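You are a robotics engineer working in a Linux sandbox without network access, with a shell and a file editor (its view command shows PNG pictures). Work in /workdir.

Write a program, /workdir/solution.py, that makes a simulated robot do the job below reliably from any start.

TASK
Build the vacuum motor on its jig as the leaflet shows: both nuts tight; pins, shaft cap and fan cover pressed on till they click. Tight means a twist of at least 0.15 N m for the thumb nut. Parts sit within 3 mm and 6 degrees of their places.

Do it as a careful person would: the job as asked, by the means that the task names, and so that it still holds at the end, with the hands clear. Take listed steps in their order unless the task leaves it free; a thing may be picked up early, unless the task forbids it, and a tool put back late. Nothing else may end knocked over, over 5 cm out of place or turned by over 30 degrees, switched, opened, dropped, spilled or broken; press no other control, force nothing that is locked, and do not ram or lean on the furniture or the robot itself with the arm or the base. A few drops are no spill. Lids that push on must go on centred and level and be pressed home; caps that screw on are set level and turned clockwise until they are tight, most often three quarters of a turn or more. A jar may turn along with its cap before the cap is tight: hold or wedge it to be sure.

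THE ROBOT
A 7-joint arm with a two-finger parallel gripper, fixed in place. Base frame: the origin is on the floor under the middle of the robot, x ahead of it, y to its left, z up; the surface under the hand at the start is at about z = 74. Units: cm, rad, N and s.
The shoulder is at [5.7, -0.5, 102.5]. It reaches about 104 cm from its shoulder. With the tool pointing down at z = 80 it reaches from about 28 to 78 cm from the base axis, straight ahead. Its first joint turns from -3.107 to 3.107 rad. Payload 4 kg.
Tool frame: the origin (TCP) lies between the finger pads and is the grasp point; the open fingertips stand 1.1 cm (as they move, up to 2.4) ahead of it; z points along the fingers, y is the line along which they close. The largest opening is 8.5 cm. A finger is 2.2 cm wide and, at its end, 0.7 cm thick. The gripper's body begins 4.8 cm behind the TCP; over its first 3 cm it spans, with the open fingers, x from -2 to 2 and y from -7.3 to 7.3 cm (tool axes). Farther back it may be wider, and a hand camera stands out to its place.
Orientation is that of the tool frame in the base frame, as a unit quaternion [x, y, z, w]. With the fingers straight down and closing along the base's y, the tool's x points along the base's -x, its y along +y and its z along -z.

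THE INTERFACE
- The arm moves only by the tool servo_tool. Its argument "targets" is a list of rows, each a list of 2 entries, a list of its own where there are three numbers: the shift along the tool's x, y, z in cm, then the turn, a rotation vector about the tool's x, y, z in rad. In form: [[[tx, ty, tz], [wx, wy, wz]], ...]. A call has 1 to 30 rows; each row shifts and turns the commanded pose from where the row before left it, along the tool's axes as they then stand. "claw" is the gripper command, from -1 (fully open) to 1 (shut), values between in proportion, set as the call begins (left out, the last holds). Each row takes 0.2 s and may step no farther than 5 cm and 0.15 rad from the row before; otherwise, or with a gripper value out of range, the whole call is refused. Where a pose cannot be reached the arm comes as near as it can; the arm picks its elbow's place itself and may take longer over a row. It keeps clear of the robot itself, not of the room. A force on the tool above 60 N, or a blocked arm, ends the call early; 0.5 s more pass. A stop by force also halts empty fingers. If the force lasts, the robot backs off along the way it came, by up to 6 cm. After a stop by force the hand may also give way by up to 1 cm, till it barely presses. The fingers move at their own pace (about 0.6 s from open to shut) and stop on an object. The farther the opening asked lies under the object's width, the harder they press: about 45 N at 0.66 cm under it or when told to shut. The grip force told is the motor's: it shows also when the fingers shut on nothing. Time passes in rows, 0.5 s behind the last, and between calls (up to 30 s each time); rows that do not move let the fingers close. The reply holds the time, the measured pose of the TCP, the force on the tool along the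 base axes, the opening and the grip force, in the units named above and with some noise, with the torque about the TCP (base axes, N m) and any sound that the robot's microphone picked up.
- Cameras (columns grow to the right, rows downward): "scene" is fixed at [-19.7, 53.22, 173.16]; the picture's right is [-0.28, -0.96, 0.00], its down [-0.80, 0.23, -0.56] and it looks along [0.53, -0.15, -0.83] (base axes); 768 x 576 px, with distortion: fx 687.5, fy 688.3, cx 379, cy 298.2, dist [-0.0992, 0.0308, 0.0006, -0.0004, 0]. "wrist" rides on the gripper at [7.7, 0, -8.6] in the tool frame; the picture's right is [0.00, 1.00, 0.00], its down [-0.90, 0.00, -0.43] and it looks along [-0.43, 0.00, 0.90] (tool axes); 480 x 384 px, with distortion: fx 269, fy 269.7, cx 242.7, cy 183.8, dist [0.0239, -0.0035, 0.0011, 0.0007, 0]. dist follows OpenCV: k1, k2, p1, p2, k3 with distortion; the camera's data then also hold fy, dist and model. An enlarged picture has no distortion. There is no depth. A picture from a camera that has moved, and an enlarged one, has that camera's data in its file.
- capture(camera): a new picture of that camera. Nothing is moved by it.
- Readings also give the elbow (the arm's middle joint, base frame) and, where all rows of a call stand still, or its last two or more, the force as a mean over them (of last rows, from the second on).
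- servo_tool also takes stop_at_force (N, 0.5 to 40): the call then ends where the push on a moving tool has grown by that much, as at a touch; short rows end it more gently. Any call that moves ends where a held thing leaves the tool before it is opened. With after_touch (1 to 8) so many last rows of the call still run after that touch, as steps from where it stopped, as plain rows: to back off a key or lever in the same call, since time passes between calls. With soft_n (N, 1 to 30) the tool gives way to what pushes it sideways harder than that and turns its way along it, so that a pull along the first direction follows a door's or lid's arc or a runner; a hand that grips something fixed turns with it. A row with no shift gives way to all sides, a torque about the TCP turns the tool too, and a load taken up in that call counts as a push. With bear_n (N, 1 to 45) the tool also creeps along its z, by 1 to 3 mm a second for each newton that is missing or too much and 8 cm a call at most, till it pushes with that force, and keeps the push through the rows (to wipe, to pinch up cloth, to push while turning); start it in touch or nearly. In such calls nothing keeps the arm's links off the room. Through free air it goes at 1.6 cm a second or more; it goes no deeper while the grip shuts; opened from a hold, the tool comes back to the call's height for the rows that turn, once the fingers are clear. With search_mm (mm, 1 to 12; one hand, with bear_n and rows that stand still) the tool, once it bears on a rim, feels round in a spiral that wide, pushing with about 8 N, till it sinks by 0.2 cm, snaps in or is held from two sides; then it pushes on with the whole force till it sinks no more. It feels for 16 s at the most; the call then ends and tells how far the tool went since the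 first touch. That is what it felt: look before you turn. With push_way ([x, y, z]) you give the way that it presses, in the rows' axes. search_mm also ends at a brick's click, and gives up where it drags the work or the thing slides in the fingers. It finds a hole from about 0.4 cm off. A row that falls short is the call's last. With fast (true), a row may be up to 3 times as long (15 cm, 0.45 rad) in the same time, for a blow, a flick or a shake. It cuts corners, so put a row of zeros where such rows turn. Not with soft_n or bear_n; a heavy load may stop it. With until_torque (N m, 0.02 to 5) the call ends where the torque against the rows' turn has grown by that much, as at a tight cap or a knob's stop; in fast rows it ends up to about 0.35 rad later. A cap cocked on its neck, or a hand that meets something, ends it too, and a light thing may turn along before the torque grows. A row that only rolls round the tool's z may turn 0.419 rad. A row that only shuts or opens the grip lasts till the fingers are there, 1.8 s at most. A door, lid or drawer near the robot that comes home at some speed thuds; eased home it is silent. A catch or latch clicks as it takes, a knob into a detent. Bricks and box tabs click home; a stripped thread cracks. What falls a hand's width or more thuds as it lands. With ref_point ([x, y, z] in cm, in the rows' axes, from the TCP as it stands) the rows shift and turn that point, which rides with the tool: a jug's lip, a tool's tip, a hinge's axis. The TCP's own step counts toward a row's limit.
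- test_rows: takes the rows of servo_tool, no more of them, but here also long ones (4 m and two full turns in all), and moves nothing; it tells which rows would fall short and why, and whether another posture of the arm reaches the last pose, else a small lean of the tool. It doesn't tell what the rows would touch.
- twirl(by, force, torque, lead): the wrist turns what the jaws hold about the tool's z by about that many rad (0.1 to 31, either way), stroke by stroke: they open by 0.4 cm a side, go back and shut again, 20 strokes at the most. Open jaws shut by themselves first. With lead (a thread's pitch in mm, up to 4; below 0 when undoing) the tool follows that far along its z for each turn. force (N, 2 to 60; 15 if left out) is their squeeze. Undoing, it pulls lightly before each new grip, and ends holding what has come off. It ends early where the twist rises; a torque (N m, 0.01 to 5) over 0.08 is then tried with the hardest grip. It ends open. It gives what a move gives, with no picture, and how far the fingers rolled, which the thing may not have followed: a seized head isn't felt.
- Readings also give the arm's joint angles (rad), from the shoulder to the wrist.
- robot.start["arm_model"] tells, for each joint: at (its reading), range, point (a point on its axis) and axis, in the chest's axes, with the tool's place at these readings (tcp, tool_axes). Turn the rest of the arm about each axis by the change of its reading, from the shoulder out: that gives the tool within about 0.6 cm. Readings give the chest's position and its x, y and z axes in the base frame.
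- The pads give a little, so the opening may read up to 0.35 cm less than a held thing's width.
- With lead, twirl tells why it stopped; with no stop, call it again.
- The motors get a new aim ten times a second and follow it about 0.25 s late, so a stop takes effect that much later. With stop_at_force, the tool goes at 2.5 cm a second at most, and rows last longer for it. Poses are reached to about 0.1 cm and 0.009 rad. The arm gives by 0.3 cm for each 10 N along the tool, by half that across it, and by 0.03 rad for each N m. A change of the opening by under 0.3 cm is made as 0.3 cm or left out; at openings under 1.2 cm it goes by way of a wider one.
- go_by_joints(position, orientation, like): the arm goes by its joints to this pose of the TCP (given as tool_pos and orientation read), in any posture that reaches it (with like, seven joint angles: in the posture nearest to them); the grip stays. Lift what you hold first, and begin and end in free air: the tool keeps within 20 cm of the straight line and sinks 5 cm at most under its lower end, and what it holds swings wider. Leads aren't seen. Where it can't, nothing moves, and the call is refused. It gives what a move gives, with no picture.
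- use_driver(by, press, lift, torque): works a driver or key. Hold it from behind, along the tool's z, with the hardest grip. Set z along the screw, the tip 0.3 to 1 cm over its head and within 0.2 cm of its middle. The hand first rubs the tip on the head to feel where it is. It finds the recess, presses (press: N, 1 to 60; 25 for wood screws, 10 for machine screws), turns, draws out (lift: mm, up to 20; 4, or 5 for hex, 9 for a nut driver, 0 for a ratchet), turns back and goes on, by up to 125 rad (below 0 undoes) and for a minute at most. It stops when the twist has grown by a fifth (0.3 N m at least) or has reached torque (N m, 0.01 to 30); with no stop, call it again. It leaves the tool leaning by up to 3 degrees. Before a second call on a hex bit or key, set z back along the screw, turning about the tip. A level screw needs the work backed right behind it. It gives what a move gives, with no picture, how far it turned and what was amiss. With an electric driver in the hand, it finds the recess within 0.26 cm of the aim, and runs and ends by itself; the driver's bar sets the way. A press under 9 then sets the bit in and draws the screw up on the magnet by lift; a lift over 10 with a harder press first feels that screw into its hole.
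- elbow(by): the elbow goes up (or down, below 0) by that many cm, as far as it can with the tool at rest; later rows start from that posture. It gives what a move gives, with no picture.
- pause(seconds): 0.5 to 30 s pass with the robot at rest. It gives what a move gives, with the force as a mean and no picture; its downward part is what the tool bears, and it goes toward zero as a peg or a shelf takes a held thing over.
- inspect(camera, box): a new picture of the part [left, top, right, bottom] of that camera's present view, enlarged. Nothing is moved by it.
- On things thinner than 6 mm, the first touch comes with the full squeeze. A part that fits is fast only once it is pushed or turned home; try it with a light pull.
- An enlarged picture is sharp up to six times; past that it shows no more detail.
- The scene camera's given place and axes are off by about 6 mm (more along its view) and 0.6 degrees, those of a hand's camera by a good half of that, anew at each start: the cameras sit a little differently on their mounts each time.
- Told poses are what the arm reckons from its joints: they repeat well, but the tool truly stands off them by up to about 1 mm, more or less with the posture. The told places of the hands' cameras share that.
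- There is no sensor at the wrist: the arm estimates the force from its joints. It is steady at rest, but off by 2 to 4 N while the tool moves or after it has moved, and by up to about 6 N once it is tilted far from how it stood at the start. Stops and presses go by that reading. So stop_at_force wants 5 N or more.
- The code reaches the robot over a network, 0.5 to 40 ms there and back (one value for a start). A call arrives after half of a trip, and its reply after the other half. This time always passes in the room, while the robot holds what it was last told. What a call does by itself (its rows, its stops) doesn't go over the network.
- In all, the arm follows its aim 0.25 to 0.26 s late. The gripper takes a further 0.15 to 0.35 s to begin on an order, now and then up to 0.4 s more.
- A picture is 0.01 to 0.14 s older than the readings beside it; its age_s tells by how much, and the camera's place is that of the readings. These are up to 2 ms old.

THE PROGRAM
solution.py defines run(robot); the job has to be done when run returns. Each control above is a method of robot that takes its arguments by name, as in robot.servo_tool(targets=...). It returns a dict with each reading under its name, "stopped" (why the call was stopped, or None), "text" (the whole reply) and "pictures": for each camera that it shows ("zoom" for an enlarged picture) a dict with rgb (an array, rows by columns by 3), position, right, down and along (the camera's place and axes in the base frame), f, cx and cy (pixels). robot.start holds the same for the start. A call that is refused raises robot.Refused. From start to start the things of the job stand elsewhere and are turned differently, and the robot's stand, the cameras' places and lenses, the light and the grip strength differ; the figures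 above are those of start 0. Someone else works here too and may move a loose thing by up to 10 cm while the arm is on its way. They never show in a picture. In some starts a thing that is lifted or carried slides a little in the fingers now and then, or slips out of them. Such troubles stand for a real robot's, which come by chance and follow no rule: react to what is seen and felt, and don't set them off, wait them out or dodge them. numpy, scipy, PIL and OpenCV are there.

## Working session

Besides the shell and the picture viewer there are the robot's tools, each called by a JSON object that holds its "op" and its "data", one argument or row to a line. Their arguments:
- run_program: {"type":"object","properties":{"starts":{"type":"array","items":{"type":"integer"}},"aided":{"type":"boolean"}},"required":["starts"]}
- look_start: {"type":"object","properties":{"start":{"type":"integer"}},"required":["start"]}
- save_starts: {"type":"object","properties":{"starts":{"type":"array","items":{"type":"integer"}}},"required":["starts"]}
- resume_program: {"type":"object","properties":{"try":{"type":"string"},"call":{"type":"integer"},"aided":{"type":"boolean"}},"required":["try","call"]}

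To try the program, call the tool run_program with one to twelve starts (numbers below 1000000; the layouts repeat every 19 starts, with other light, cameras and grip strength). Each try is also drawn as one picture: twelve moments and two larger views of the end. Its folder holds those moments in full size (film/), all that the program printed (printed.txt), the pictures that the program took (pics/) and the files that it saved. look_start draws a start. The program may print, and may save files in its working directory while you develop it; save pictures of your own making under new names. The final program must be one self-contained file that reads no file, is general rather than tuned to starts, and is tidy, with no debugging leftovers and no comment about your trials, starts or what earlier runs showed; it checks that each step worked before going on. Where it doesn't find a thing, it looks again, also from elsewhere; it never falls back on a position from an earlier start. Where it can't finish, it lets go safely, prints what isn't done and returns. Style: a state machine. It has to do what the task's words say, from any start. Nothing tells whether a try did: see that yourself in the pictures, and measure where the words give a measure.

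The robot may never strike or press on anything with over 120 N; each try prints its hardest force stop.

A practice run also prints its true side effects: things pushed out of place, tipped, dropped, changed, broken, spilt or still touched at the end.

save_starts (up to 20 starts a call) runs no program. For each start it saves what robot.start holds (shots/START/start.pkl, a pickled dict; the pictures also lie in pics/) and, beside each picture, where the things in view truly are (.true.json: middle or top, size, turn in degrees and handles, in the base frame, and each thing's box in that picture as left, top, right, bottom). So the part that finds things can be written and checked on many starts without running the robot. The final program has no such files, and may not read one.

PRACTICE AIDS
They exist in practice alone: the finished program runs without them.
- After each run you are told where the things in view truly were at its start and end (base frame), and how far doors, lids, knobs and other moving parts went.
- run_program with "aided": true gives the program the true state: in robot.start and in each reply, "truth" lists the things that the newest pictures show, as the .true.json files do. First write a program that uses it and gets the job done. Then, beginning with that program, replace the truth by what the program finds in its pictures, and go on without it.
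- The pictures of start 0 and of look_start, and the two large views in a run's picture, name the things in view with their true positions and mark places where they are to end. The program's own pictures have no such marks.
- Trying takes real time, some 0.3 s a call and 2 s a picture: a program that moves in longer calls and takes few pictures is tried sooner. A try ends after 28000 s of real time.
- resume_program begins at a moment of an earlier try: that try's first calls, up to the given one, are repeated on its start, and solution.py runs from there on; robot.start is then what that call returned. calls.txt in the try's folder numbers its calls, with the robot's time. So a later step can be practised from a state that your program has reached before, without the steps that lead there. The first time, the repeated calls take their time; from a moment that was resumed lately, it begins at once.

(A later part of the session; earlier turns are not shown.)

{"op": "run_program", "data": {
  "starts": [0,1,2,3,4,5,6,7,8,9],
  "aided": true
}}

```text
start 0: the program ran to its end; ended at 30 s after 33 calls; force stops 0; side effects: none; picture: runs/006_start0/film.png
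truly, at the start (base frame, cm): end frame middle [25.2, 42.9, 79.8], turned -14.0 degrees; wound stator middle [13.8, 56.0, 76.3], turned -139.0 degrees; wound rotor middle [55.9, 0.4, 76.0], turned -8.0 degrees; fan bracket middle [23.2, 70.0, 75.5], turned -80.0 degrees; shaft spacer middle [35.6, 48.5, 74.5], turned -54.0 degrees; fan impeller middle [40.8, 56.9, 75.0], turned -44.0 degrees; flanged collar middle [48.6, 22.7, 74.5], turned -15.0 degrees; inlet seal middle [54.6, 43.1, 74.5], turned 122.0 degrees; motor bearing middle [35.4, 21.6, 74.4], turned 52.0 degrees; brush holder middle [29.1, 31.4, 74.7], turned 56.0 degrees; motor bearing middle [67.5, -3.2, 74.4], turned 170.0 degrees; brush holder middle [48.9, 46.7, 74.7], turned -140.0 degrees; shaft cap middle [62.3, 38.0, 74.7], turned 169.0 degrees; fan cover middle [80.7, 10.7, 76.7], turned -14.0 degrees; lock pin middle [67.4, 5.3, 74.6], turned -108.0 degrees; lock pin middle [54.7, 48.3, 74.6], turned 79.0 degrees
truly, at the end (base frame, cm): end frame middle [25.2, 42.9, 79.8], turned -14.0 degrees; wound stator middle [13.8, 56.0, 76.3], turned -139.0 degrees; wound rotor middle [55.9, 0.4, 76.0], turned -8.0 degrees; fan bracket middle [23.2, 70.0, 75.5], turned -80.0 degrees; shaft spacer middle [35.6, 48.5, 74.5], turned -54.0 degrees; fan impeller middle [40.8, 56.9, 75.0], turned -44.0 degrees; flanged collar middle [48.6, 22.7, 74.5], turned -15.0 degrees; inlet seal middle [54.6, 43.1, 74.5], turned 122.0 degrees; motor bearing middle [35.4, 21.6, 74.4], turned 52.0 degrees; brush holder middle [29.1, 31.4, 74.7], turned 56.0 degrees; motor bearing middle [67.5, -3.2, 74.4], turned 170.0 degrees; brush holder middle [48.9, 46.7, 74.7], turned -140.0 degrees; shaft cap middle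 [62.3, 38.0, 74.7], turned 169.0 degrees; fan cover middle [80.7, 10.7, 76.7], turned -14.0 degrees; lock pin middle [67.4, 5.3, 74.6], turned -108.0 degrees; lock pin middle [54.7, 48.3, 74.6], turned 79.0 degrees

start 1: the program ran to its end; ended at 30 s after 33 calls; force stops 0; side effects: none; picture: runs/006_start1/film.png
truly, at the start (base frame, cm): end frame middle [28.3, 40.0, 79.8], turned -49.0 degrees; wound stator middle [13.6, 50.6, 76.3], turned -73.0 degrees; wound rotor middle [56.9, 5.0, 76.0], turned 34.0 degrees; fan bracket middle [24.2, 69.9, 75.5], turned 68.0 degrees; shaft spacer middle [76.8, 3.4, 74.5], turned -178.0 degrees; fan impeller middle [47.4, 51.4, 75.0], turned 56.0 degrees; flanged collar middle [36.2, 31.6, 74.5], turned -143.0 degrees; inlet seal middle [59.9, 36.0, 74.5], turned -165.0 degrees; motor bearing middle [35.7, 24.6, 74.4], turned -170.0 degrees; brush holder middle [42.3, 27.4, 74.7], turned -48.0 degrees; motor bearing middle [44.7, 19.5, 74.4], turned 39.0 degrees; brush holder middle [50.4, 16.5, 74.7], turned -133.0 degrees; shaft cap middle [70.2, 1.2, 74.7], turned -169.0 degrees; fan cover middle [81.3, 13.5, 76.7], turned -45.0 degrees; lock pin middle [90.5, 17.6, 74.6], turned 90.0 degrees; lock pin middle [73.3, 9.3, 74.6], turned -144.0 degrees
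truly, at the end (base frame, cm): end frame middle [28.3, 40.0, 79.8], turned -49.0 degrees; wound stator middle [13.6, 50.6, 76.3], turned -73.0 degrees; wound rotor middle [56.9, 5.0, 76.0], turned 34.0 degrees; fan bracket middle [24.2, 69.9, 75.5], turned 68.0 degrees; shaft spacer middle [76.8, 3.4, 74.5], turned -178.0 degrees; fan impeller middle [47.4, 51.4, 75.0], turned 56.0 degrees; flanged collar middle [36.2, 31.6, 74.5], turned -143.0 degrees; inlet seal middle [59.9, 36.0, 74.5], turned -165.0 degrees; motor bearing middle [35.7, 24.6, 74.4], turned -170.0 degrees; brush holder middle [42.3, 27.4, 74.7], turned -48.0 degrees; shaft cap middle [70.2, 1.2, 74.7], turned -169.0 degrees; fan cover middle [81.3, 13.5, 76.7], turned -45.0 degrees; lock pin middle [90.5, 17.6, 74.6], turned 90.0 degrees; lock pin middle [73.3, 9.3, 74.6], turned -144.0 degrees; thumb nut middle [72.7, 25.4, 74.9], turned -46.0 degrees; thumb nut middle [64.2, -2.2, 74.9], turned -92.0 degrees

start 2: the program ran to its end; ended at 29 s after 33 calls; force stops 0; side effects: none; picture: runs/006_start2/film.png
truly, at the start (base frame, cm): end frame middle [38.2, 25.4, 79.8], turned 121.0 degrees; wound stator middle [23.1, 38.2, 76.3], turned 134.0 degrees; wound rotor middle [73.0, -10.8, 76.0], turned 175.0 degrees; fan bracket middle [44.0, 57.2, 75.5], turned -154.0 degrees; shaft spacer middle [61.6, -3.8, 74.5], turned 125.0 degrees; fan impeller middle [49.8, 38.0, 75.0], turned -168.0 degrees; flanged collar middle [69.7, 1.3, 74.5], turned 13.0 degrees; inlet seal middle [74.2, 21.6, 74.5], turned -61.0 degrees; motor bearing middle [48.0, 16.0, 74.4], turned 5.0 degrees; brush holder middle [54.5, 6.9, 74.7], turned -153.0 degrees; motor bearing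 middle [79.4, 12.5, 74.4], turned -53.0 degrees; brush holder middle [66.2, 27.3, 74.7], turned 140.0 degrees; shaft cap middle [59.7, 11.6, 74.7], turned 128.0 degrees; fan cover middle [93.3, 7.1, 76.7], turned 93.0 degrees; lock pin middle [58.8, -6.6, 74.6], turned 169.0 degrees; lock pin middle [68.9, 5.5, 74.6], turned -55.0 degrees
truly, at the end (base frame, cm): end frame middle [38.2, 25.4, 79.8], turned 121.0 degrees; wound stator middle [23.1, 38.2, 76.3], turned 134.0 degrees; wound rotor middle [73.0, -10.8, 76.0], turned 175.0 degrees; fan bracket middle [44.0, 57.2, 75.5], turned -154.0 degrees; shaft spacer middle [61.6, -3.8, 74.5], turned 125.0 degrees; fan impeller middle [49.8, 38.0, 75.0], turned -168.0 degrees; flanged collar middle [69.7, 1.3, 74.5], turned 13.0 degrees; inlet seal middle [74.2, 21.6, 74.5], turned -61.0 degrees; motor bearing middle [48.0, 16.0, 74.4], turned 5.0 degrees; brush holder middle [54.5, 6.9, 74.7], turned -153.0 degrees; motor bearing middle [79.4, 12.5, 74.4], turned -53.0 degrees; brush holder middle [66.2, 27.3, 74.7], turned 140.0 degrees; shaft cap middle [59.7, 11.6, 74.7], turned 128.0 degrees; fan cover middle [93.3, 7.1, 76.7], turned 93.0 degrees; lock pin middle [58.8, -6.6, 74.6], turned 169.0 degrees; lock pin middle [68.9, 5.5, 74.6], turned -55.0 degrees

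start 3: the program ran to its end; ended at 29 s after 33 calls; force stops 0; side effects: none; picture: runs/006_start3/film.png
truly, at the start (base frame, cm): end frame middle [41.1, 36.7, 79.8], turned 160.0 degrees; wound stator middle [30.8, 46.4, 76.3], turned -60.0 degrees; wound rotor middle [75.8, 37.0, 76.0], turned 43.0 degrees; fan bracket middle [38.5, 61.1, 75.5], turned 77.0 degrees; shaft spacer middle [66.1, 20.6, 74.5], turned 78.0 degrees; fan impeller middle [54.4, 49.4, 75.0], turned 136.0 degrees; flanged collar middle [68.4, 5.0, 74.5], turned -15.0 degrees; inlet seal middle [68.6, 41.4, 74.5], turned 4.0 degrees; motor bearing middle [59.1, 23.6, 74.4], turned -151.0 degrees; brush holder middle [47.4, 25.9, 74.7], turned -58.0 degrees; motor bearing middle [86.3, 20.1, 74.4], turned 60.0 degrees; brush holder middle [54.9, 19.5, 74.7], turned -50.0 degrees; shaft cap middle [72.3, 8.4, 74.7], turned -54.0 degrees; fan cover middle [101.8, 21.8, 76.7], turned 7.0 degrees; lock pin middle [59.2, 38.0, 76.0], turned -162.0 degrees; lock pin middle [79.8, 27.0, 74.6], turned 43.0 degrees
truly, at the end (base frame, cm): end frame middle [41.1, 36.7, 79.8], turned 160.0 degrees; wound stator middle [30.8, 46.4, 76.3], turned -60.0 degrees; wound rotor middle [75.8, 37.0, 76.0], turned 43.0 degrees; fan bracket middle [38.5, 61.1, 75.5], turned 77.0 degrees; shaft spacer middle [66.1, 20.6, 74.5], turned 78.0 degrees; fan impeller middle [54.4, 49.4, 75.0], turned 136.0 degrees; flanged collar middle [68.4, 5.0, 74.5], turned -15.0 degrees; inlet seal middle [68.6, 41.4, 74.5], turned 4.0 degrees; motor bearing middle [59.1, 23.6, 74.4], turned -151.0 degrees; brush holder middle [47.4, 25.9, 74.7], turned -58.0 degrees; motor bearing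 middle [86.3, 20.1, 74.4], turned 60.0 degrees; brush holder middle [54.9, 19.5, 74.7], turned -50.0 degrees; shaft cap middle [72.3, 8.4, 74.7], turned -54.0 degrees; fan cover middle [101.8, 21.8, 76.7], turned 7.0 degrees; lock pin middle [59.2, 38.0, 76.0], turned -162.0 degrees; lock pin middle [79.8, 27.0, 74.6], turned 43.0 degrees

start 4: the program ran to its end; ended at 28 s after 33 calls; force stops 0; side effects: none; picture: runs/006_start4/film.png
truly, at the start (base frame, cm): end frame middle [38.2, 24.1, 79.8], turned 42.0 degrees; wound stator middle [27.8, 36.6, 76.3], turned -23.0 degrees; wound rotor middle [82.3, -6.7, 76.0], turned -74.0 degrees; fan bracket middle [37.6, 55.9, 75.5], turned -96.0 degrees; shaft spacer middle [48.0, 12.3, 74.5], turned -172.0 degrees; fan impeller middle [49.7, 41.7, 75.0], turned -11.0 degrees; flanged collar middle [81.1, 8.8, 74.5], turned 94.0 degrees; inlet seal middle [66.4, 31.6, 74.5], turned 65.0 degrees; motor bearing middle [52.2, 15.3, 74.4], turned -6.0 degrees; brush holder middle [48.0, 19.9, 74.7], turned 45.0 degrees; motor bearing middle [71.3, 0.0, 74.4], turned -139.0 degrees; brush holder middle [68.9, 18.9, 74.7], turned -22.0 degrees; shaft cap middle [63.6, 2.6, 74.7], turned -165.0 degrees; fan cover middle [97.6, 19.8, 76.7], turned 71.0 degrees; lock pin middle [65.8, -1.3, 74.6], turned -62.0 degrees; lock pin middle [54.2, 40.0, 75.6], turned -12.0 degrees
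truly, at the end (base frame, cm): wound rotor middle [82.3, -6.7, 76.0], turned -74.0 degrees; fan bracket middle [37.6, 55.9, 75.5], turned -96.0 degrees; fan impeller middle [49.7, 41.7, 75.0], turned -11.0 degrees; flanged collar middle [81.1, 8.8, 74.5], turned 94.0 degrees; inlet seal middle [66.4, 31.6, 74.5], turned 65.0 degrees; motor bearing middle [71.3, 0.0, 74.4], turned -139.0 degrees; brush holder middle [68.9, 18.9, 74.7], turned -22.0 degrees; fan cover middle [97.6, 19.8, 76.7], turned 71.0 degrees; lock pin middle [54.2, 40.0, 75.6], turned -12.0 degrees; thumb nut middle [62.5, 13.2, 74.9], turned 93.0 degrees

start 5: the program ran to its end; ended at 29 s after 33 calls; force stops 0; side effects: none; picture: runs/006_start5/film.png
truly, at the start (base frame, cm): end frame middle [40.3, 43.3, 79.8], turned -19.0 degrees; wound stator middle [44.9, 68.6, 76.3], turned -134.0 degrees; wound rotor middle [40.6, -5.2, 76.0], turned -63.0 degrees; fan bracket middle [70.9, 73.8, 75.5], turned 169.0 degrees; shaft spacer middle [67.9, 28.0, 74.5], turned -65.0 degrees; fan impeller middle [61.2, 54.5, 75.0], turned 4.0 degrees; flanged collar middle [41.0, 2.2, 74.5], turned 62.0 degrees; inlet seal middle [66.6, 21.4, 74.5], turned 177.0 degrees; motor bearing middle [71.6, -4.4, 74.4], turned 69.0 degrees; brush holder middle [34.2, 25.7, 74.7], turned 48.0 degrees; motor bearing middle [35.6, 12.0, 74.4], turned 85.0 degrees; brush holder middle [67.0, 37.6, 74.7], turned 55.0 degrees; shaft cap middle [60.9, 11.8, 74.7], turned 145.0 degrees; fan cover middle [55.0, -15.4, 76.7], turned 93.0 degrees; lock pin middle [53.4, 35.7, 76.0], turned 57.0 degrees; lock pin middle [37.6, 32.0, 74.6], turned -56.0 degrees
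truly, at the end (base frame, cm): end frame middle [40.3, 43.3, 79.8], turned -19.0 degrees; wound stator middle [44.9, 68.6, 76.3], turned -134.0 degrees; wound rotor middle [40.6, -5.2, 76.0], turned -63.0 degrees; fan bracket middle [70.9, 73.8, 75.5], turned 169.0 degrees; shaft spacer middle [67.9, 28.0, 74.5], turned -65.0 degrees; fan impeller middle [61.2, 54.5, 75.0], turned 4.0 degrees; flanged collar middle [41.0, 2.2, 74.5], turned 62.0 degrees; inlet seal middle [66.6, 21.4, 74.5], turned 177.0 degrees; motor bearing middle [71.6, -4.4, 74.4], turned 69.0 degrees; brush holder middle [34.2, 25.7, 74.7], turned 48.0 degrees; motor bearing middle [35.6, 12.0, 74.4], turned 85.0 degrees; brush holder middle [67.0, 37.6, 74.7], turned 55.0 degrees; shaft cap middle [60.9, 11.8, 74.7], turned 145.0 degrees; fan cover middle [55.0, -15.4, 76.7], turned 93.0 degrees; lock pin middle [53.4, 35.7, 76.0], turned 57.0 degrees; lock pin middle [37.6, 32.0, 74.6], turned -56.0 degrees

start 6: the program ran to its end; ended at 29 s after 33 calls; force stops 0; side effects: none; picture: runs/006_start6/film.png
truly, at the start (base frame, cm): end frame middle [29.5, 28.7, 79.8], turned -82.0 degrees; wound stator middle [21.8, 43.7, 76.3], turned 46.0 degrees; wound rotor middle [78.1, -6.7, 76.0], turned 58.0 degrees; fan bracket middle [28.3, 59.2, 75.5], turned -54.0 degrees; shaft spacer middle [69.0, 14.1, 74.5], turned -78.0 degrees; fan impeller middle [40.5, 42.8, 75.0], turned -50.0 degrees; flanged collar middle [64.0, -1.7, 74.5], turned 62.0 degrees; inlet seal middle [56.7, 33.0, 74.5], turned 150.0 degrees; motor bearing middle [58.3, -5.6, 74.4], turned -5.0 degrees; brush holder middle [44.2, 17.8, 74.7], turned 125.0 degrees; motor bearing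 middle [37.5, 17.9, 74.4], turned 29.0 degrees; brush holder middle [67.3, 24.6, 74.7], turned 60.0 degrees; shaft cap middle [47.0, 4.0, 74.7], turned -14.0 degrees; fan cover middle [89.0, 14.7, 76.7], turned -141.0 degrees; lock pin middle [78.7, -13.7, 74.6], turned 19.0 degrees; lock pin middle [71.3, -8.4, 74.6], turned -167.0 degrees
truly, at the end (base frame, cm): end frame middle [29.5, 28.7, 79.8], turned -82.0 degrees; wound stator middle [21.8, 43.7, 76.3], turned 46.0 degrees; wound rotor middle [78.1, -6.7, 76.0], turned 58.0 degrees; fan bracket middle [28.3, 59.2, 75.5], turned -54.0 degrees; shaft spacer middle [69.0, 14.1, 74.5], turned -78.0 degrees; fan impeller middle [40.5, 42.8, 75.0], turned -50.0 degrees; flanged collar middle [64.0, -1.7, 74.5], turned 62.0 degrees; inlet seal middle [56.7, 33.0, 74.5], turned 150.0 degrees; motor bearing middle [58.3, -5.6, 74.4], turned -5.0 degrees; brush holder middle [44.2, 17.8, 74.7], turned 125.0 degrees; motor bearing middle [37.5, 17.9, 74.4], turned 29.0 degrees; brush holder middle [67.3, 24.6, 74.7], turned 60.0 degrees; shaft cap middle [47.0, 4.0, 74.7], turned -14.0 degrees; fan cover middle [89.0, 14.7, 76.7], turned -141.0 degrees; lock pin middle [78.7, -13.7, 74.6], turned 19.0 degrees; lock pin middle [71.3, -8.4, 74.6], turned -167.0 degrees

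start 7: the program ran to its end; ended at 28 s after 33 calls; force stops 0; side effects: none; picture: runs/006_start7/film.png
truly, at the start (base frame, cm): end frame middle [40.7, 26.2, 79.8], turned -47.0 degrees; wound stator middle [26.5, 36.6, 76.3], turned -81.0 degrees; wound rotor middle [56.8, 3.5, 76.0], turned -47.0 degrees; fan bracket middle [43.4, 57.0, 75.5], turned 91.0 degrees; shaft spacer middle [45.4, 15.6, 74.5], turned -107.0 degrees; fan impeller middle [54.5, 36.1, 75.0], turned 154.0 degrees; flanged collar middle [88.2, -10.7, 74.5], turned 7.0 degrees; inlet seal middle [60.7, 1.0, 74.5], turned 92.0 degrees; motor bearing middle [35.4, 19.2, 74.4], turned -27.0 degrees; brush holder middle [72.5, 28.5, 74.7], turned 49.0 degrees; motor bearing middle [77.5, -12.6, 74.4], turned 158.0 degrees; brush holder middle [46.7, 11.6, 74.7], turned -99.0 degrees; shaft cap middle [70.6, 21.1, 74.7], turned 142.0 degrees; fan cover middle [104.8, 12.6, 76.7], turned -119.0 degrees; lock pin middle [66.2, 33.2, 74.6], turned 177.0 degrees; lock pin middle [69.8, 13.1, 74.6], turned -156.0 degrees
truly, at the end (base frame, cm): end frame middle [40.7, 26.2, 79.8], turned -47.0 degrees; wound stator middle [26.5, 36.6, 76.3], turned -81.0 degrees; wound rotor middle [56.8, 3.5, 76.0], turned -47.0 degrees; fan bracket middle [43.4, 57.0, 75.5], turned 91.0 degrees; shaft spacer middle [45.4, 15.6, 74.5], turned -107.0 degrees; fan impeller middle [54.5, 36.1, 75.0], turned 154.0 degrees; flanged collar middle [88.2, -10.7, 74.5], turned 7.0 degrees; inlet seal middle [60.7, 1.0, 74.5], turned 92.0 degrees; motor bearing middle [35.4, 19.2, 74.4], turned -27.0 degrees; brush holder middle [72.5, 28.5, 74.7], turned 49.0 degrees; motor bearing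 middle [77.5, -12.6, 74.4], turned 158.0 degrees; brush holder middle [46.7, 11.6, 74.7], turned -99.0 degrees; shaft cap middle [70.6, 21.1, 74.7], turned 142.0 degrees; fan cover middle [104.8, 12.6, 76.7], turned -119.0 degrees; lock pin middle [66.2, 33.2, 74.6], turned 177.0 degrees; lock pin middle [69.8, 13.1, 74.6], turned -156.0 degrees

start 8: the program ran to its end; ended at 26 s after 33 calls; force stops 0; side effects: none; picture: runs/006_start8/film.png
truly, at the start (base frame, cm): end frame middle [21.8, 35.1, 79.8], turned -52.0 degrees; wound stator middle [13.9, 49.5, 76.3], turned 121.0 degrees; wound rotor middle [57.4, 15.9, 76.0], turned -65.0 degrees; fan bracket middle [39.4, 61.6, 75.5], turned 46.0 degrees; shaft spacer middle [38.8, 30.4, 74.5], turned 107.0 degrees; fan impeller middle [52.0, 39.0, 75.0], turned -68.0 degrees; flanged collar middle [57.0, 28.1, 74.5], turned 137.0 degrees; inlet seal middle [71.7, 15.5, 74.5], turned 10.0 degrees; motor bearing middle [57.1, 1.5, 74.4], turned -22.0 degrees; brush holder middle [39.6, 44.5, 74.7], turned 43.0 degrees; motor bearing middle [62.5, -4.3, 74.4], turned 73.0 degrees; brush holder middle [51.4, 7.8, 74.7], turned -107.0 degrees; shaft cap middle [68.5, 24.3, 74.7], turned -144.0 degrees; fan cover middle [89.6, 5.5, 76.7], turned 162.0 degrees; lock pin middle [32.8, 24.7, 74.6], turned 73.0 degrees; lock pin middle [38.7, 10.8, 74.6], turned -162.0 degrees
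truly, at the end (base frame, cm): end frame middle [21.8, 35.1, 79.8], turned -52.0 degrees; wound stator middle [13.9, 49.5, 76.3], turned 121.0 degrees; wound rotor middle [57.4, 15.9, 76.0], turned -65.0 degrees; fan bracket middle [39.4, 61.6, 75.5], turned 46.0 degrees; shaft spacer middle [38.8, 30.4, 74.5], turned 107.0 degrees; fan impeller middle [52.0, 39.0, 75.0], turned -68.0 degrees; flanged collar middle [57.0, 28.1, 74.5], turned 137.0 degrees; inlet seal middle [71.7, 15.5, 74.5], turned 10.0 degrees; motor bearing middle [57.1, 1.5, 74.4], turned -22.0 degrees; brush holder middle [39.6, 44.5, 74.7], turned 43.0 degrees; shaft cap middle [68.5, 24.3, 74.7], turned -144.0 degrees; fan cover middle [89.6, 5.5, 76.7], turned 162.0 degrees; thumb nut middle [77.2, -1.8, 74.9], turned 84.0 degrees; thumb nut middle [55.1, -5.2, 74.9], turned -115.0 degrees

start 9: the program ran to its end; ended at 29 s after 33 calls; force stops 0; side effects: none; picture: runs/006_start9/film.png
truly, at the start (base frame, cm): end frame middle [26.5, 37.6, 79.8], turned -19.0 degrees; wound stator middle [14.3, 50.4, 76.3], turned 85.0 degrees; wound rotor middle [53.9, 17.3, 76.0], turned -137.0 degrees; fan bracket middle [28.0, 61.2, 75.5], turned -99.0 degrees; shaft spacer middle [61.7, 45.0, 74.5], turned -91.0 degrees; fan impeller middle [43.7, 48.0, 75.0], turned -179.0 degrees; flanged collar middle [82.7, 31.8, 74.5], turned -86.0 degrees; inlet seal middle [69.3, 23.0, 74.5], turned 65.0 degrees; motor bearing middle [35.8, 32.0, 74.4], turned 164.0 degrees; brush holder middle [56.6, 12.1, 74.7], turned -142.0 degrees; motor bearing middle [56.4, 2.3, 74.4], turned 109.0 degrees; brush holder middle [41.7, 25.2, 74.7], turned 3.0 degrees; shaft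 cap middle [43.1, 15.3, 74.7], turned 76.0 degrees; fan cover middle [89.0, 10.6, 76.7], turned 12.0 degrees; lock pin middle [50.3, 31.2, 76.0], turned -66.0 degrees; lock pin middle [61.1, 35.7, 74.6], turned 104.0 degrees
truly, at the end (base frame, cm): end frame middle [26.5, 37.6, 79.8], turned -19.0 degrees; wound stator middle [14.3, 50.4, 76.3], turned 85.0 degrees; wound rotor middle [53.9, 17.3, 76.0], turned -137.0 degrees; fan bracket middle [28.0, 61.2, 75.5], turned -99.0 degrees; shaft spacer middle [61.7, 45.0, 74.5], turned -91.0 degrees; fan impeller middle [43.7, 48.0, 75.0], turned -179.0 degrees; flanged collar middle [82.7, 31.8, 74.5], turned -86.0 degrees; inlet seal middle [69.3, 23.0, 74.5], turned 65.0 degrees; motor bearing middle [35.8, 32.0, 74.4], turned 164.0 degrees; brush holder middle [56.6, 12.1, 74.7], turned -142.0 degrees; motor bearing middle [56.4, 2.3, 74.4], turned 109.0 degrees; brush holder middle [41.7, 25.2, 74.7], turned 3.0 degrees; shaft cap middle [43.1, 15.3, 74.7], turned 76.0 degrees; fan cover middle [89.0, 10.6, 76.7], turned 12.0 degrees; lock pin middle [50.3, 31.2, 76.0], turned -66.0 degrees; lock pin middle [61.1, 35.7, 74.6], turned 104.0 degrees
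```

```bash
cd /workdir; ls; ls dev runs; cat solution.py
```

```text
dev
pics
runs
shots
solution.py
start0
dev:
__pycache__
calib0.py
delta0.npy
leaf.py
m1_geometry.py
m2_shapes.py
m3_parts.py
m4_vision.py
meas.py
meas2.py
meas3.py
meas4.py
mont.py
util.py
x0.py
x1.py

runs:
002_start0
003_start0
004_start0
005_start0
006_start0
006_start1
006_start2
006_start3
006_start4
006_start5
006_start6
006_start7
006_start8
006_start9
import sys,os; sys.path.insert(0,'/workdir/dev')
from x1 import *
def run(robot):
    b=B(robot)
    G=b.cmd.copy(); G[2,3]=max(G[2,3],108); b.go(G)
    first=True
    for ring,(rho,z,pitch) in enumerate([(52,110,.17),(66,110,.55)]):
        A=np.radians(np.arange(-20,95,27.5))
        for az in (A if ring==0 else A[::-1]-.1):
            G=pose(SH*[1,1,0]+rho*level(az)+Z*z,hand_axes(az,pitch))
            if first:
                b.take(robot.go_by_joints(position=G[:3,3].tolist(),orientation=Rotation.from_matrix(G[:3,:3]).as_quat().tolist(),like=[az,0.3,0,1.5,0,1.3,0])); b.cmd=G; first=False
            b.go(G)
            for box in ([20,15,260,207],[220,15,460,207]):
                pic=robot.inspect(camera='wrist',box=box)['pictures']['zoom']; pic.update(tag='survey',tool=b.T.copy()); b.pics.append(pic)
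    sc=robot.capture(camera='scene')
    pickle.dump((b.pics,robot.start,sc),open('pics.pkl','wb'))
```

```bash
cd /workdir/dev; cat m1_geometry.py m2_shapes.py m4_vision.py
```

```text
"""Builds the vacuum motor on its jig, step by step as the leaflet shows.

Units are cm, rad and N. A pose is a 4 x 4 matrix; unless a name says otherwise it is in the base frame.
"""
import cv2
import numpy as np
from scipy import ndimage
from scipy.spatial.transform import Rotation

X, Y, Z = np.eye(3)


class Trouble(Exception):
    """A step did not go as it should; it may be tried again."""


# ---------------------------------------------------------------- poses

def turn(vector):
    return Rotation.from_rotvec(vector).as_matrix()


def pose(position=(0, 0, 0), axes=None):
    T = np.eye(4)
    T[:3, 3] = position
    if axes is not None:
        T[:3, :3] = axes
    return T


def shift(x=0.0, y=0.0, z=0.0):
    return pose((x, y, z))


def spin(axis, angle):
    return pose(axes=turn(np.asarray(axis, float) * angle))


def inverse(T):
    return pose(-T[:3, :3].T @ T[:3, 3], T[:3, :3].T)


def carry(T, points):
    return np.asarray(points, float) @ T[:3, :3].T + T[:3, 3]


def nudge(step):
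    """The pose made of a shift (the first three numbers) and a rotation vector (the last three)."""
    return pose(step[:3], turn(step[3:]))


def step_of(T):
    return np.concatenate([T[:3, 3], Rotation.from_matrix(T[:3, :3]).as_rotvec()])


def unit(vector):
    return np.asarray(vector, float) / max(np.linalg.norm(vector), 1e-9)


def wrap(angle, period=2 * np.pi):
    return (angle + period / 2) % period - period / 2


def heading(vector):
    return np.arctan2(vector[1], vector[0])


def level(angle):
    return np.array([np.cos(angle), np.sin(angle), 0.0])


def between(a, b):
    """The least rotation that takes direction a to direction b."""
    axis = np.cross(a, b)
    return turn(unit(axis) * np.arctan2(np.linalg.norm(axis), np.dot(a, b)))


def angle_between(a, b):
    return np.arctan2(np.linalg.norm(np.cross(a, b)), np.dot(a, b))


def apart(A, B):
    return np.linalg.norm(A[:3, 3] - B[:3, 3])


def hand_axes(yaw, pitch=0.0):
    """Fingers down with the camera toward yaw, then pitched so that they point toward the camera's side."""
    x = level(yaw)
    return np.column_stack([x, np.cross(-Z, x), -Z]) @ turn(Y * pitch)
from m1_geometry import *


# ---------------------------------------------------------------- shapes

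class Round:
    """A cylinder, tube or cone along z. With top_radius the radius runs from radius at low to that at high."""

    def __init__(self, radius, low, high, colour=None, bore=0.0, at=(0.0, 0.0), top_radius=None):
        self.radius, self.low, self.high, self.colour, self.bore, self.at = radius, low, high, colour, bore, at
        self.slope = 0.0 if top_radius is None else (top_radius - radius) / (high - low)

    def distance(self, points):
        r = np.hypot(points[..., 0] - self.at[0], points[..., 1] - self.at[1])
        z = points[..., 2]
        side = (r - self.radius - self.slope * (z - self.low)) / np.hypot(1.0, self.slope)
        if self.bore:
            side = np.maximum(side, self.bore - r)
        return corner_distance(side, np.maximum(self.low - z, z - self.high))

    def skin(self):
        """Points spread over its outside."""
        heights = np.linspace(self.low, self.high, 2 + int((self.high - self.low) / 0.8))
        rings = [(self.radius + self.slope * (z - self.low), z) for z in heights]
        rings += [(r, z) for radius, z in (rings[0], rings[-1]) for r in np.arange(self.bore + 0.01, radius, 1.0)]
        return np.vstack([circle(r, z, self.at, 4 * int(3 + 1.5 * r))[:, :3] for r, z in rings])


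class Box:
    """A box between the given limits, with its upright corners rounded."""

    def __init__(self, xs, ys, zs, colour=None, corner=0.0):
        limits = np.sort(np.array([xs, ys, zs], float), axis=1)
        self.middle, self.half = limits.mean(1), (limits[:, 1] - limits[:, 0]) / 2
        self.colour, self.corner = colour, corner

    def distance(self, points):
        over = np.abs(points - self.middle) - self.half
        side = corner_distance(over[..., 0] + self.corner, over[..., 1] + self.corner) - self.corner
        return corner_distance(side, over[..., 2])

    def skin(self, spacing=0.8):
        """Points spread over its outside."""
        grid = np.stack(np.meshgrid(*[np.linspace(-1, 1, 2 + int(2 * h / spacing)) for h in self.half]), -1)
        points = grid[np.abs(grid).max(-1) == 1] * self.half
        core = np.clip(points[:, :2], self.corner - self.half[:2], self.half[:2] - self.corner)
        out = points[:, :2] - core
        points[:, :2] = core + out * np.minimum(1, self.corner / (np.linalg.norm(out, axis=1)[:, None] + 1e-9))
        return self.middle + points


def corner_distance(a, b):
    return np.hypot(np.maximum(a, 0), np.maximum(b, 0)) + np.minimum(np.maximum(a, b), 0)


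def distance_to(solids, points):
    """Signed distance from each point to the nearest of the solids."""
    return np.min([solid.distance(points) for solid in solids], axis=0)


def circle(radius, z, at=(0.0, 0.0), count=None, arc=(0.0, 2 * np.pi)):
    """Edge samples, one to a row: a point and the edge's direction there."""
    count = count or int(np.clip(radius * 16, 20, 64))
    a = arc[0] + np.arange(count) / count * (arc[1] - arc[0])
    c, s = np.cos(a), np.sin(a)
    return np.column_stack([at[0] + radius * c, at[1] + radius * s, np.full(count, z), -s, c, np.zeros(count)])


def line(start, end, count=None):
    start, end = np.array(start, float), np.array(end, float)
    count = count or int(np.clip(np.linalg.norm(end - start) * 4, 5, 24))
    along = ((np.arange(count) + 0.5) / count)[:, None]
    return np.hstack([start + along * (end - start), np.tile(unit(end - start), (count, 1))])


def rectangle(xs, ys, z, corner=0.0):
    """The straight parts of a level rectangle's sides."""
    (x0, x1), (y0, y1) = sorted(xs), sorted(ys)
    return np.vstack([line((x0 + corner, y, z), (x1 - corner, y, z)) for y in (y0, y1)]
                     + [line((x, y0 + corner, z), (x, y1 - corner, z)) for x in (x0, x1)])


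def both_ways(edges):
    """The edges and their copy half a turn round z."""
    edges = np.vstack(edges)
    return np.vstack([edges, edges * [-1, -1, 1, -1, -1, 1]])


def flanks(cylinder, eye):
    """The two straight outlines of a cylinder as it is seen from eye."""
    offset = eye[:2] - cylinder.at
    half = np.arccos(min(1.0, cylinder.radius / max(np.linalg.norm(offset), 1e-6)))
    sides = [np.append(cylinder.at, 0) + cylinder.radius * level(heading(offset) + s * half) for s in (-1, 1)]
    return np.vstack([line(p + Z * cylinder.low, p + Z * cylinder.high, 10) for p in sides])
from m2_shapes import *


class Picture:
    """An undistorted picture with the pose of its camera (x right, y down, z along the view)."""

    def __init__(self, data, eye):
        self.rgb, self.f = data["rgb"], data["f"]
        self.centre = np.array([data["cx"], data["cy"]])
        self.size = np.array(self.rgb.shape[1::-1])
        self.eye = eye
        self.tone = cv2.GaussianBlur(np.log(self.rgb.astype(np.float32) + 25), (0, 0), 0.8)

    def project(self, points):
        seen = (points - self.eye[:3, 3]) @ self.eye[:3, :3]
        return self.centre + self.f * seen[..., :2] / np.maximum(seen[..., 2:], 0.5)

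    def inside(self, pixels, margin=2):
        return np.all((pixels >= margin) & (pixels <= self.size - 1 - margin), axis=-1)

    def normals(self, points, directions):
        along = self.project(points + 0.01 * directions) - self.project(points)
        along /= np.maximum(np.linalg.norm(along, axis=1, keepdims=True), 1e-9)
        return along[:, ::-1] * [1, -1]

    def edge_offsets(self, pixels, normals, reach):
        """How far along each normal the likeliest edge lies within reach (pixels), and how clear it is (0 to 1)."""
        count = int(np.ceil(reach)) + 2
        steps = np.arange(-count, count + 1.0)
        spots = pixels[:, None] + steps[:, None] * normals[:, None]
        side = normals[:, None, ::-1] * [1, -1]
        profile = sum(cv2.remap(self.tone, (spots + k * side).astype(np.float32), None, cv2.INTER_LINEAR,
                                borderMode=cv2.BORDER_REPLICATE) for k in (-1.5, 0.0, 1.5)) / 3
        slope = np.linalg.norm(profile[:, 2:] - profile[:, :-2], axis=2) / 2
        before, here, after = slope[:, :-2], slope[:, 1:-1], slope[:, 2:]
        clear = np.where((here >= before) & (here > after), here ** 2 / (here ** 2 + 0.045 ** 2), 0.0)
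        best = np.argmax(clear * here ** 0.3 * np.exp(-(steps[2:-2] / reach) ** 2), axis=1)
        pick = np.arange(len(pixels)), best
        fine = 0.5 * (before[pick] - after[pick]) / np.minimum(before[pick] - 2 * here[pick] + after[pick], -1e-9)
        return steps[2:-2][best] + np.clip(fine, -0.5, 0.5), clear[pick]


def eye_of(data):
    axes = Rotation.from_matrix(np.column_stack([data["right"], data["down"], data["along"]])).as_matrix()
    return pose(data["position"], axes)


def in_sight(solids, points, eye):
    """Which points no solid hides from eye; all in the solids' frame."""
    way = eye - points
    length = np.linalg.norm(way, axis=1)[:, None]
    steps = np.minimum(0.12 * 1.125 ** np.arange(42), length)
    return distance_to(solids, points[:, None] + (steps / length)[..., None] * way[:, None]).min(1) > -0.035
```

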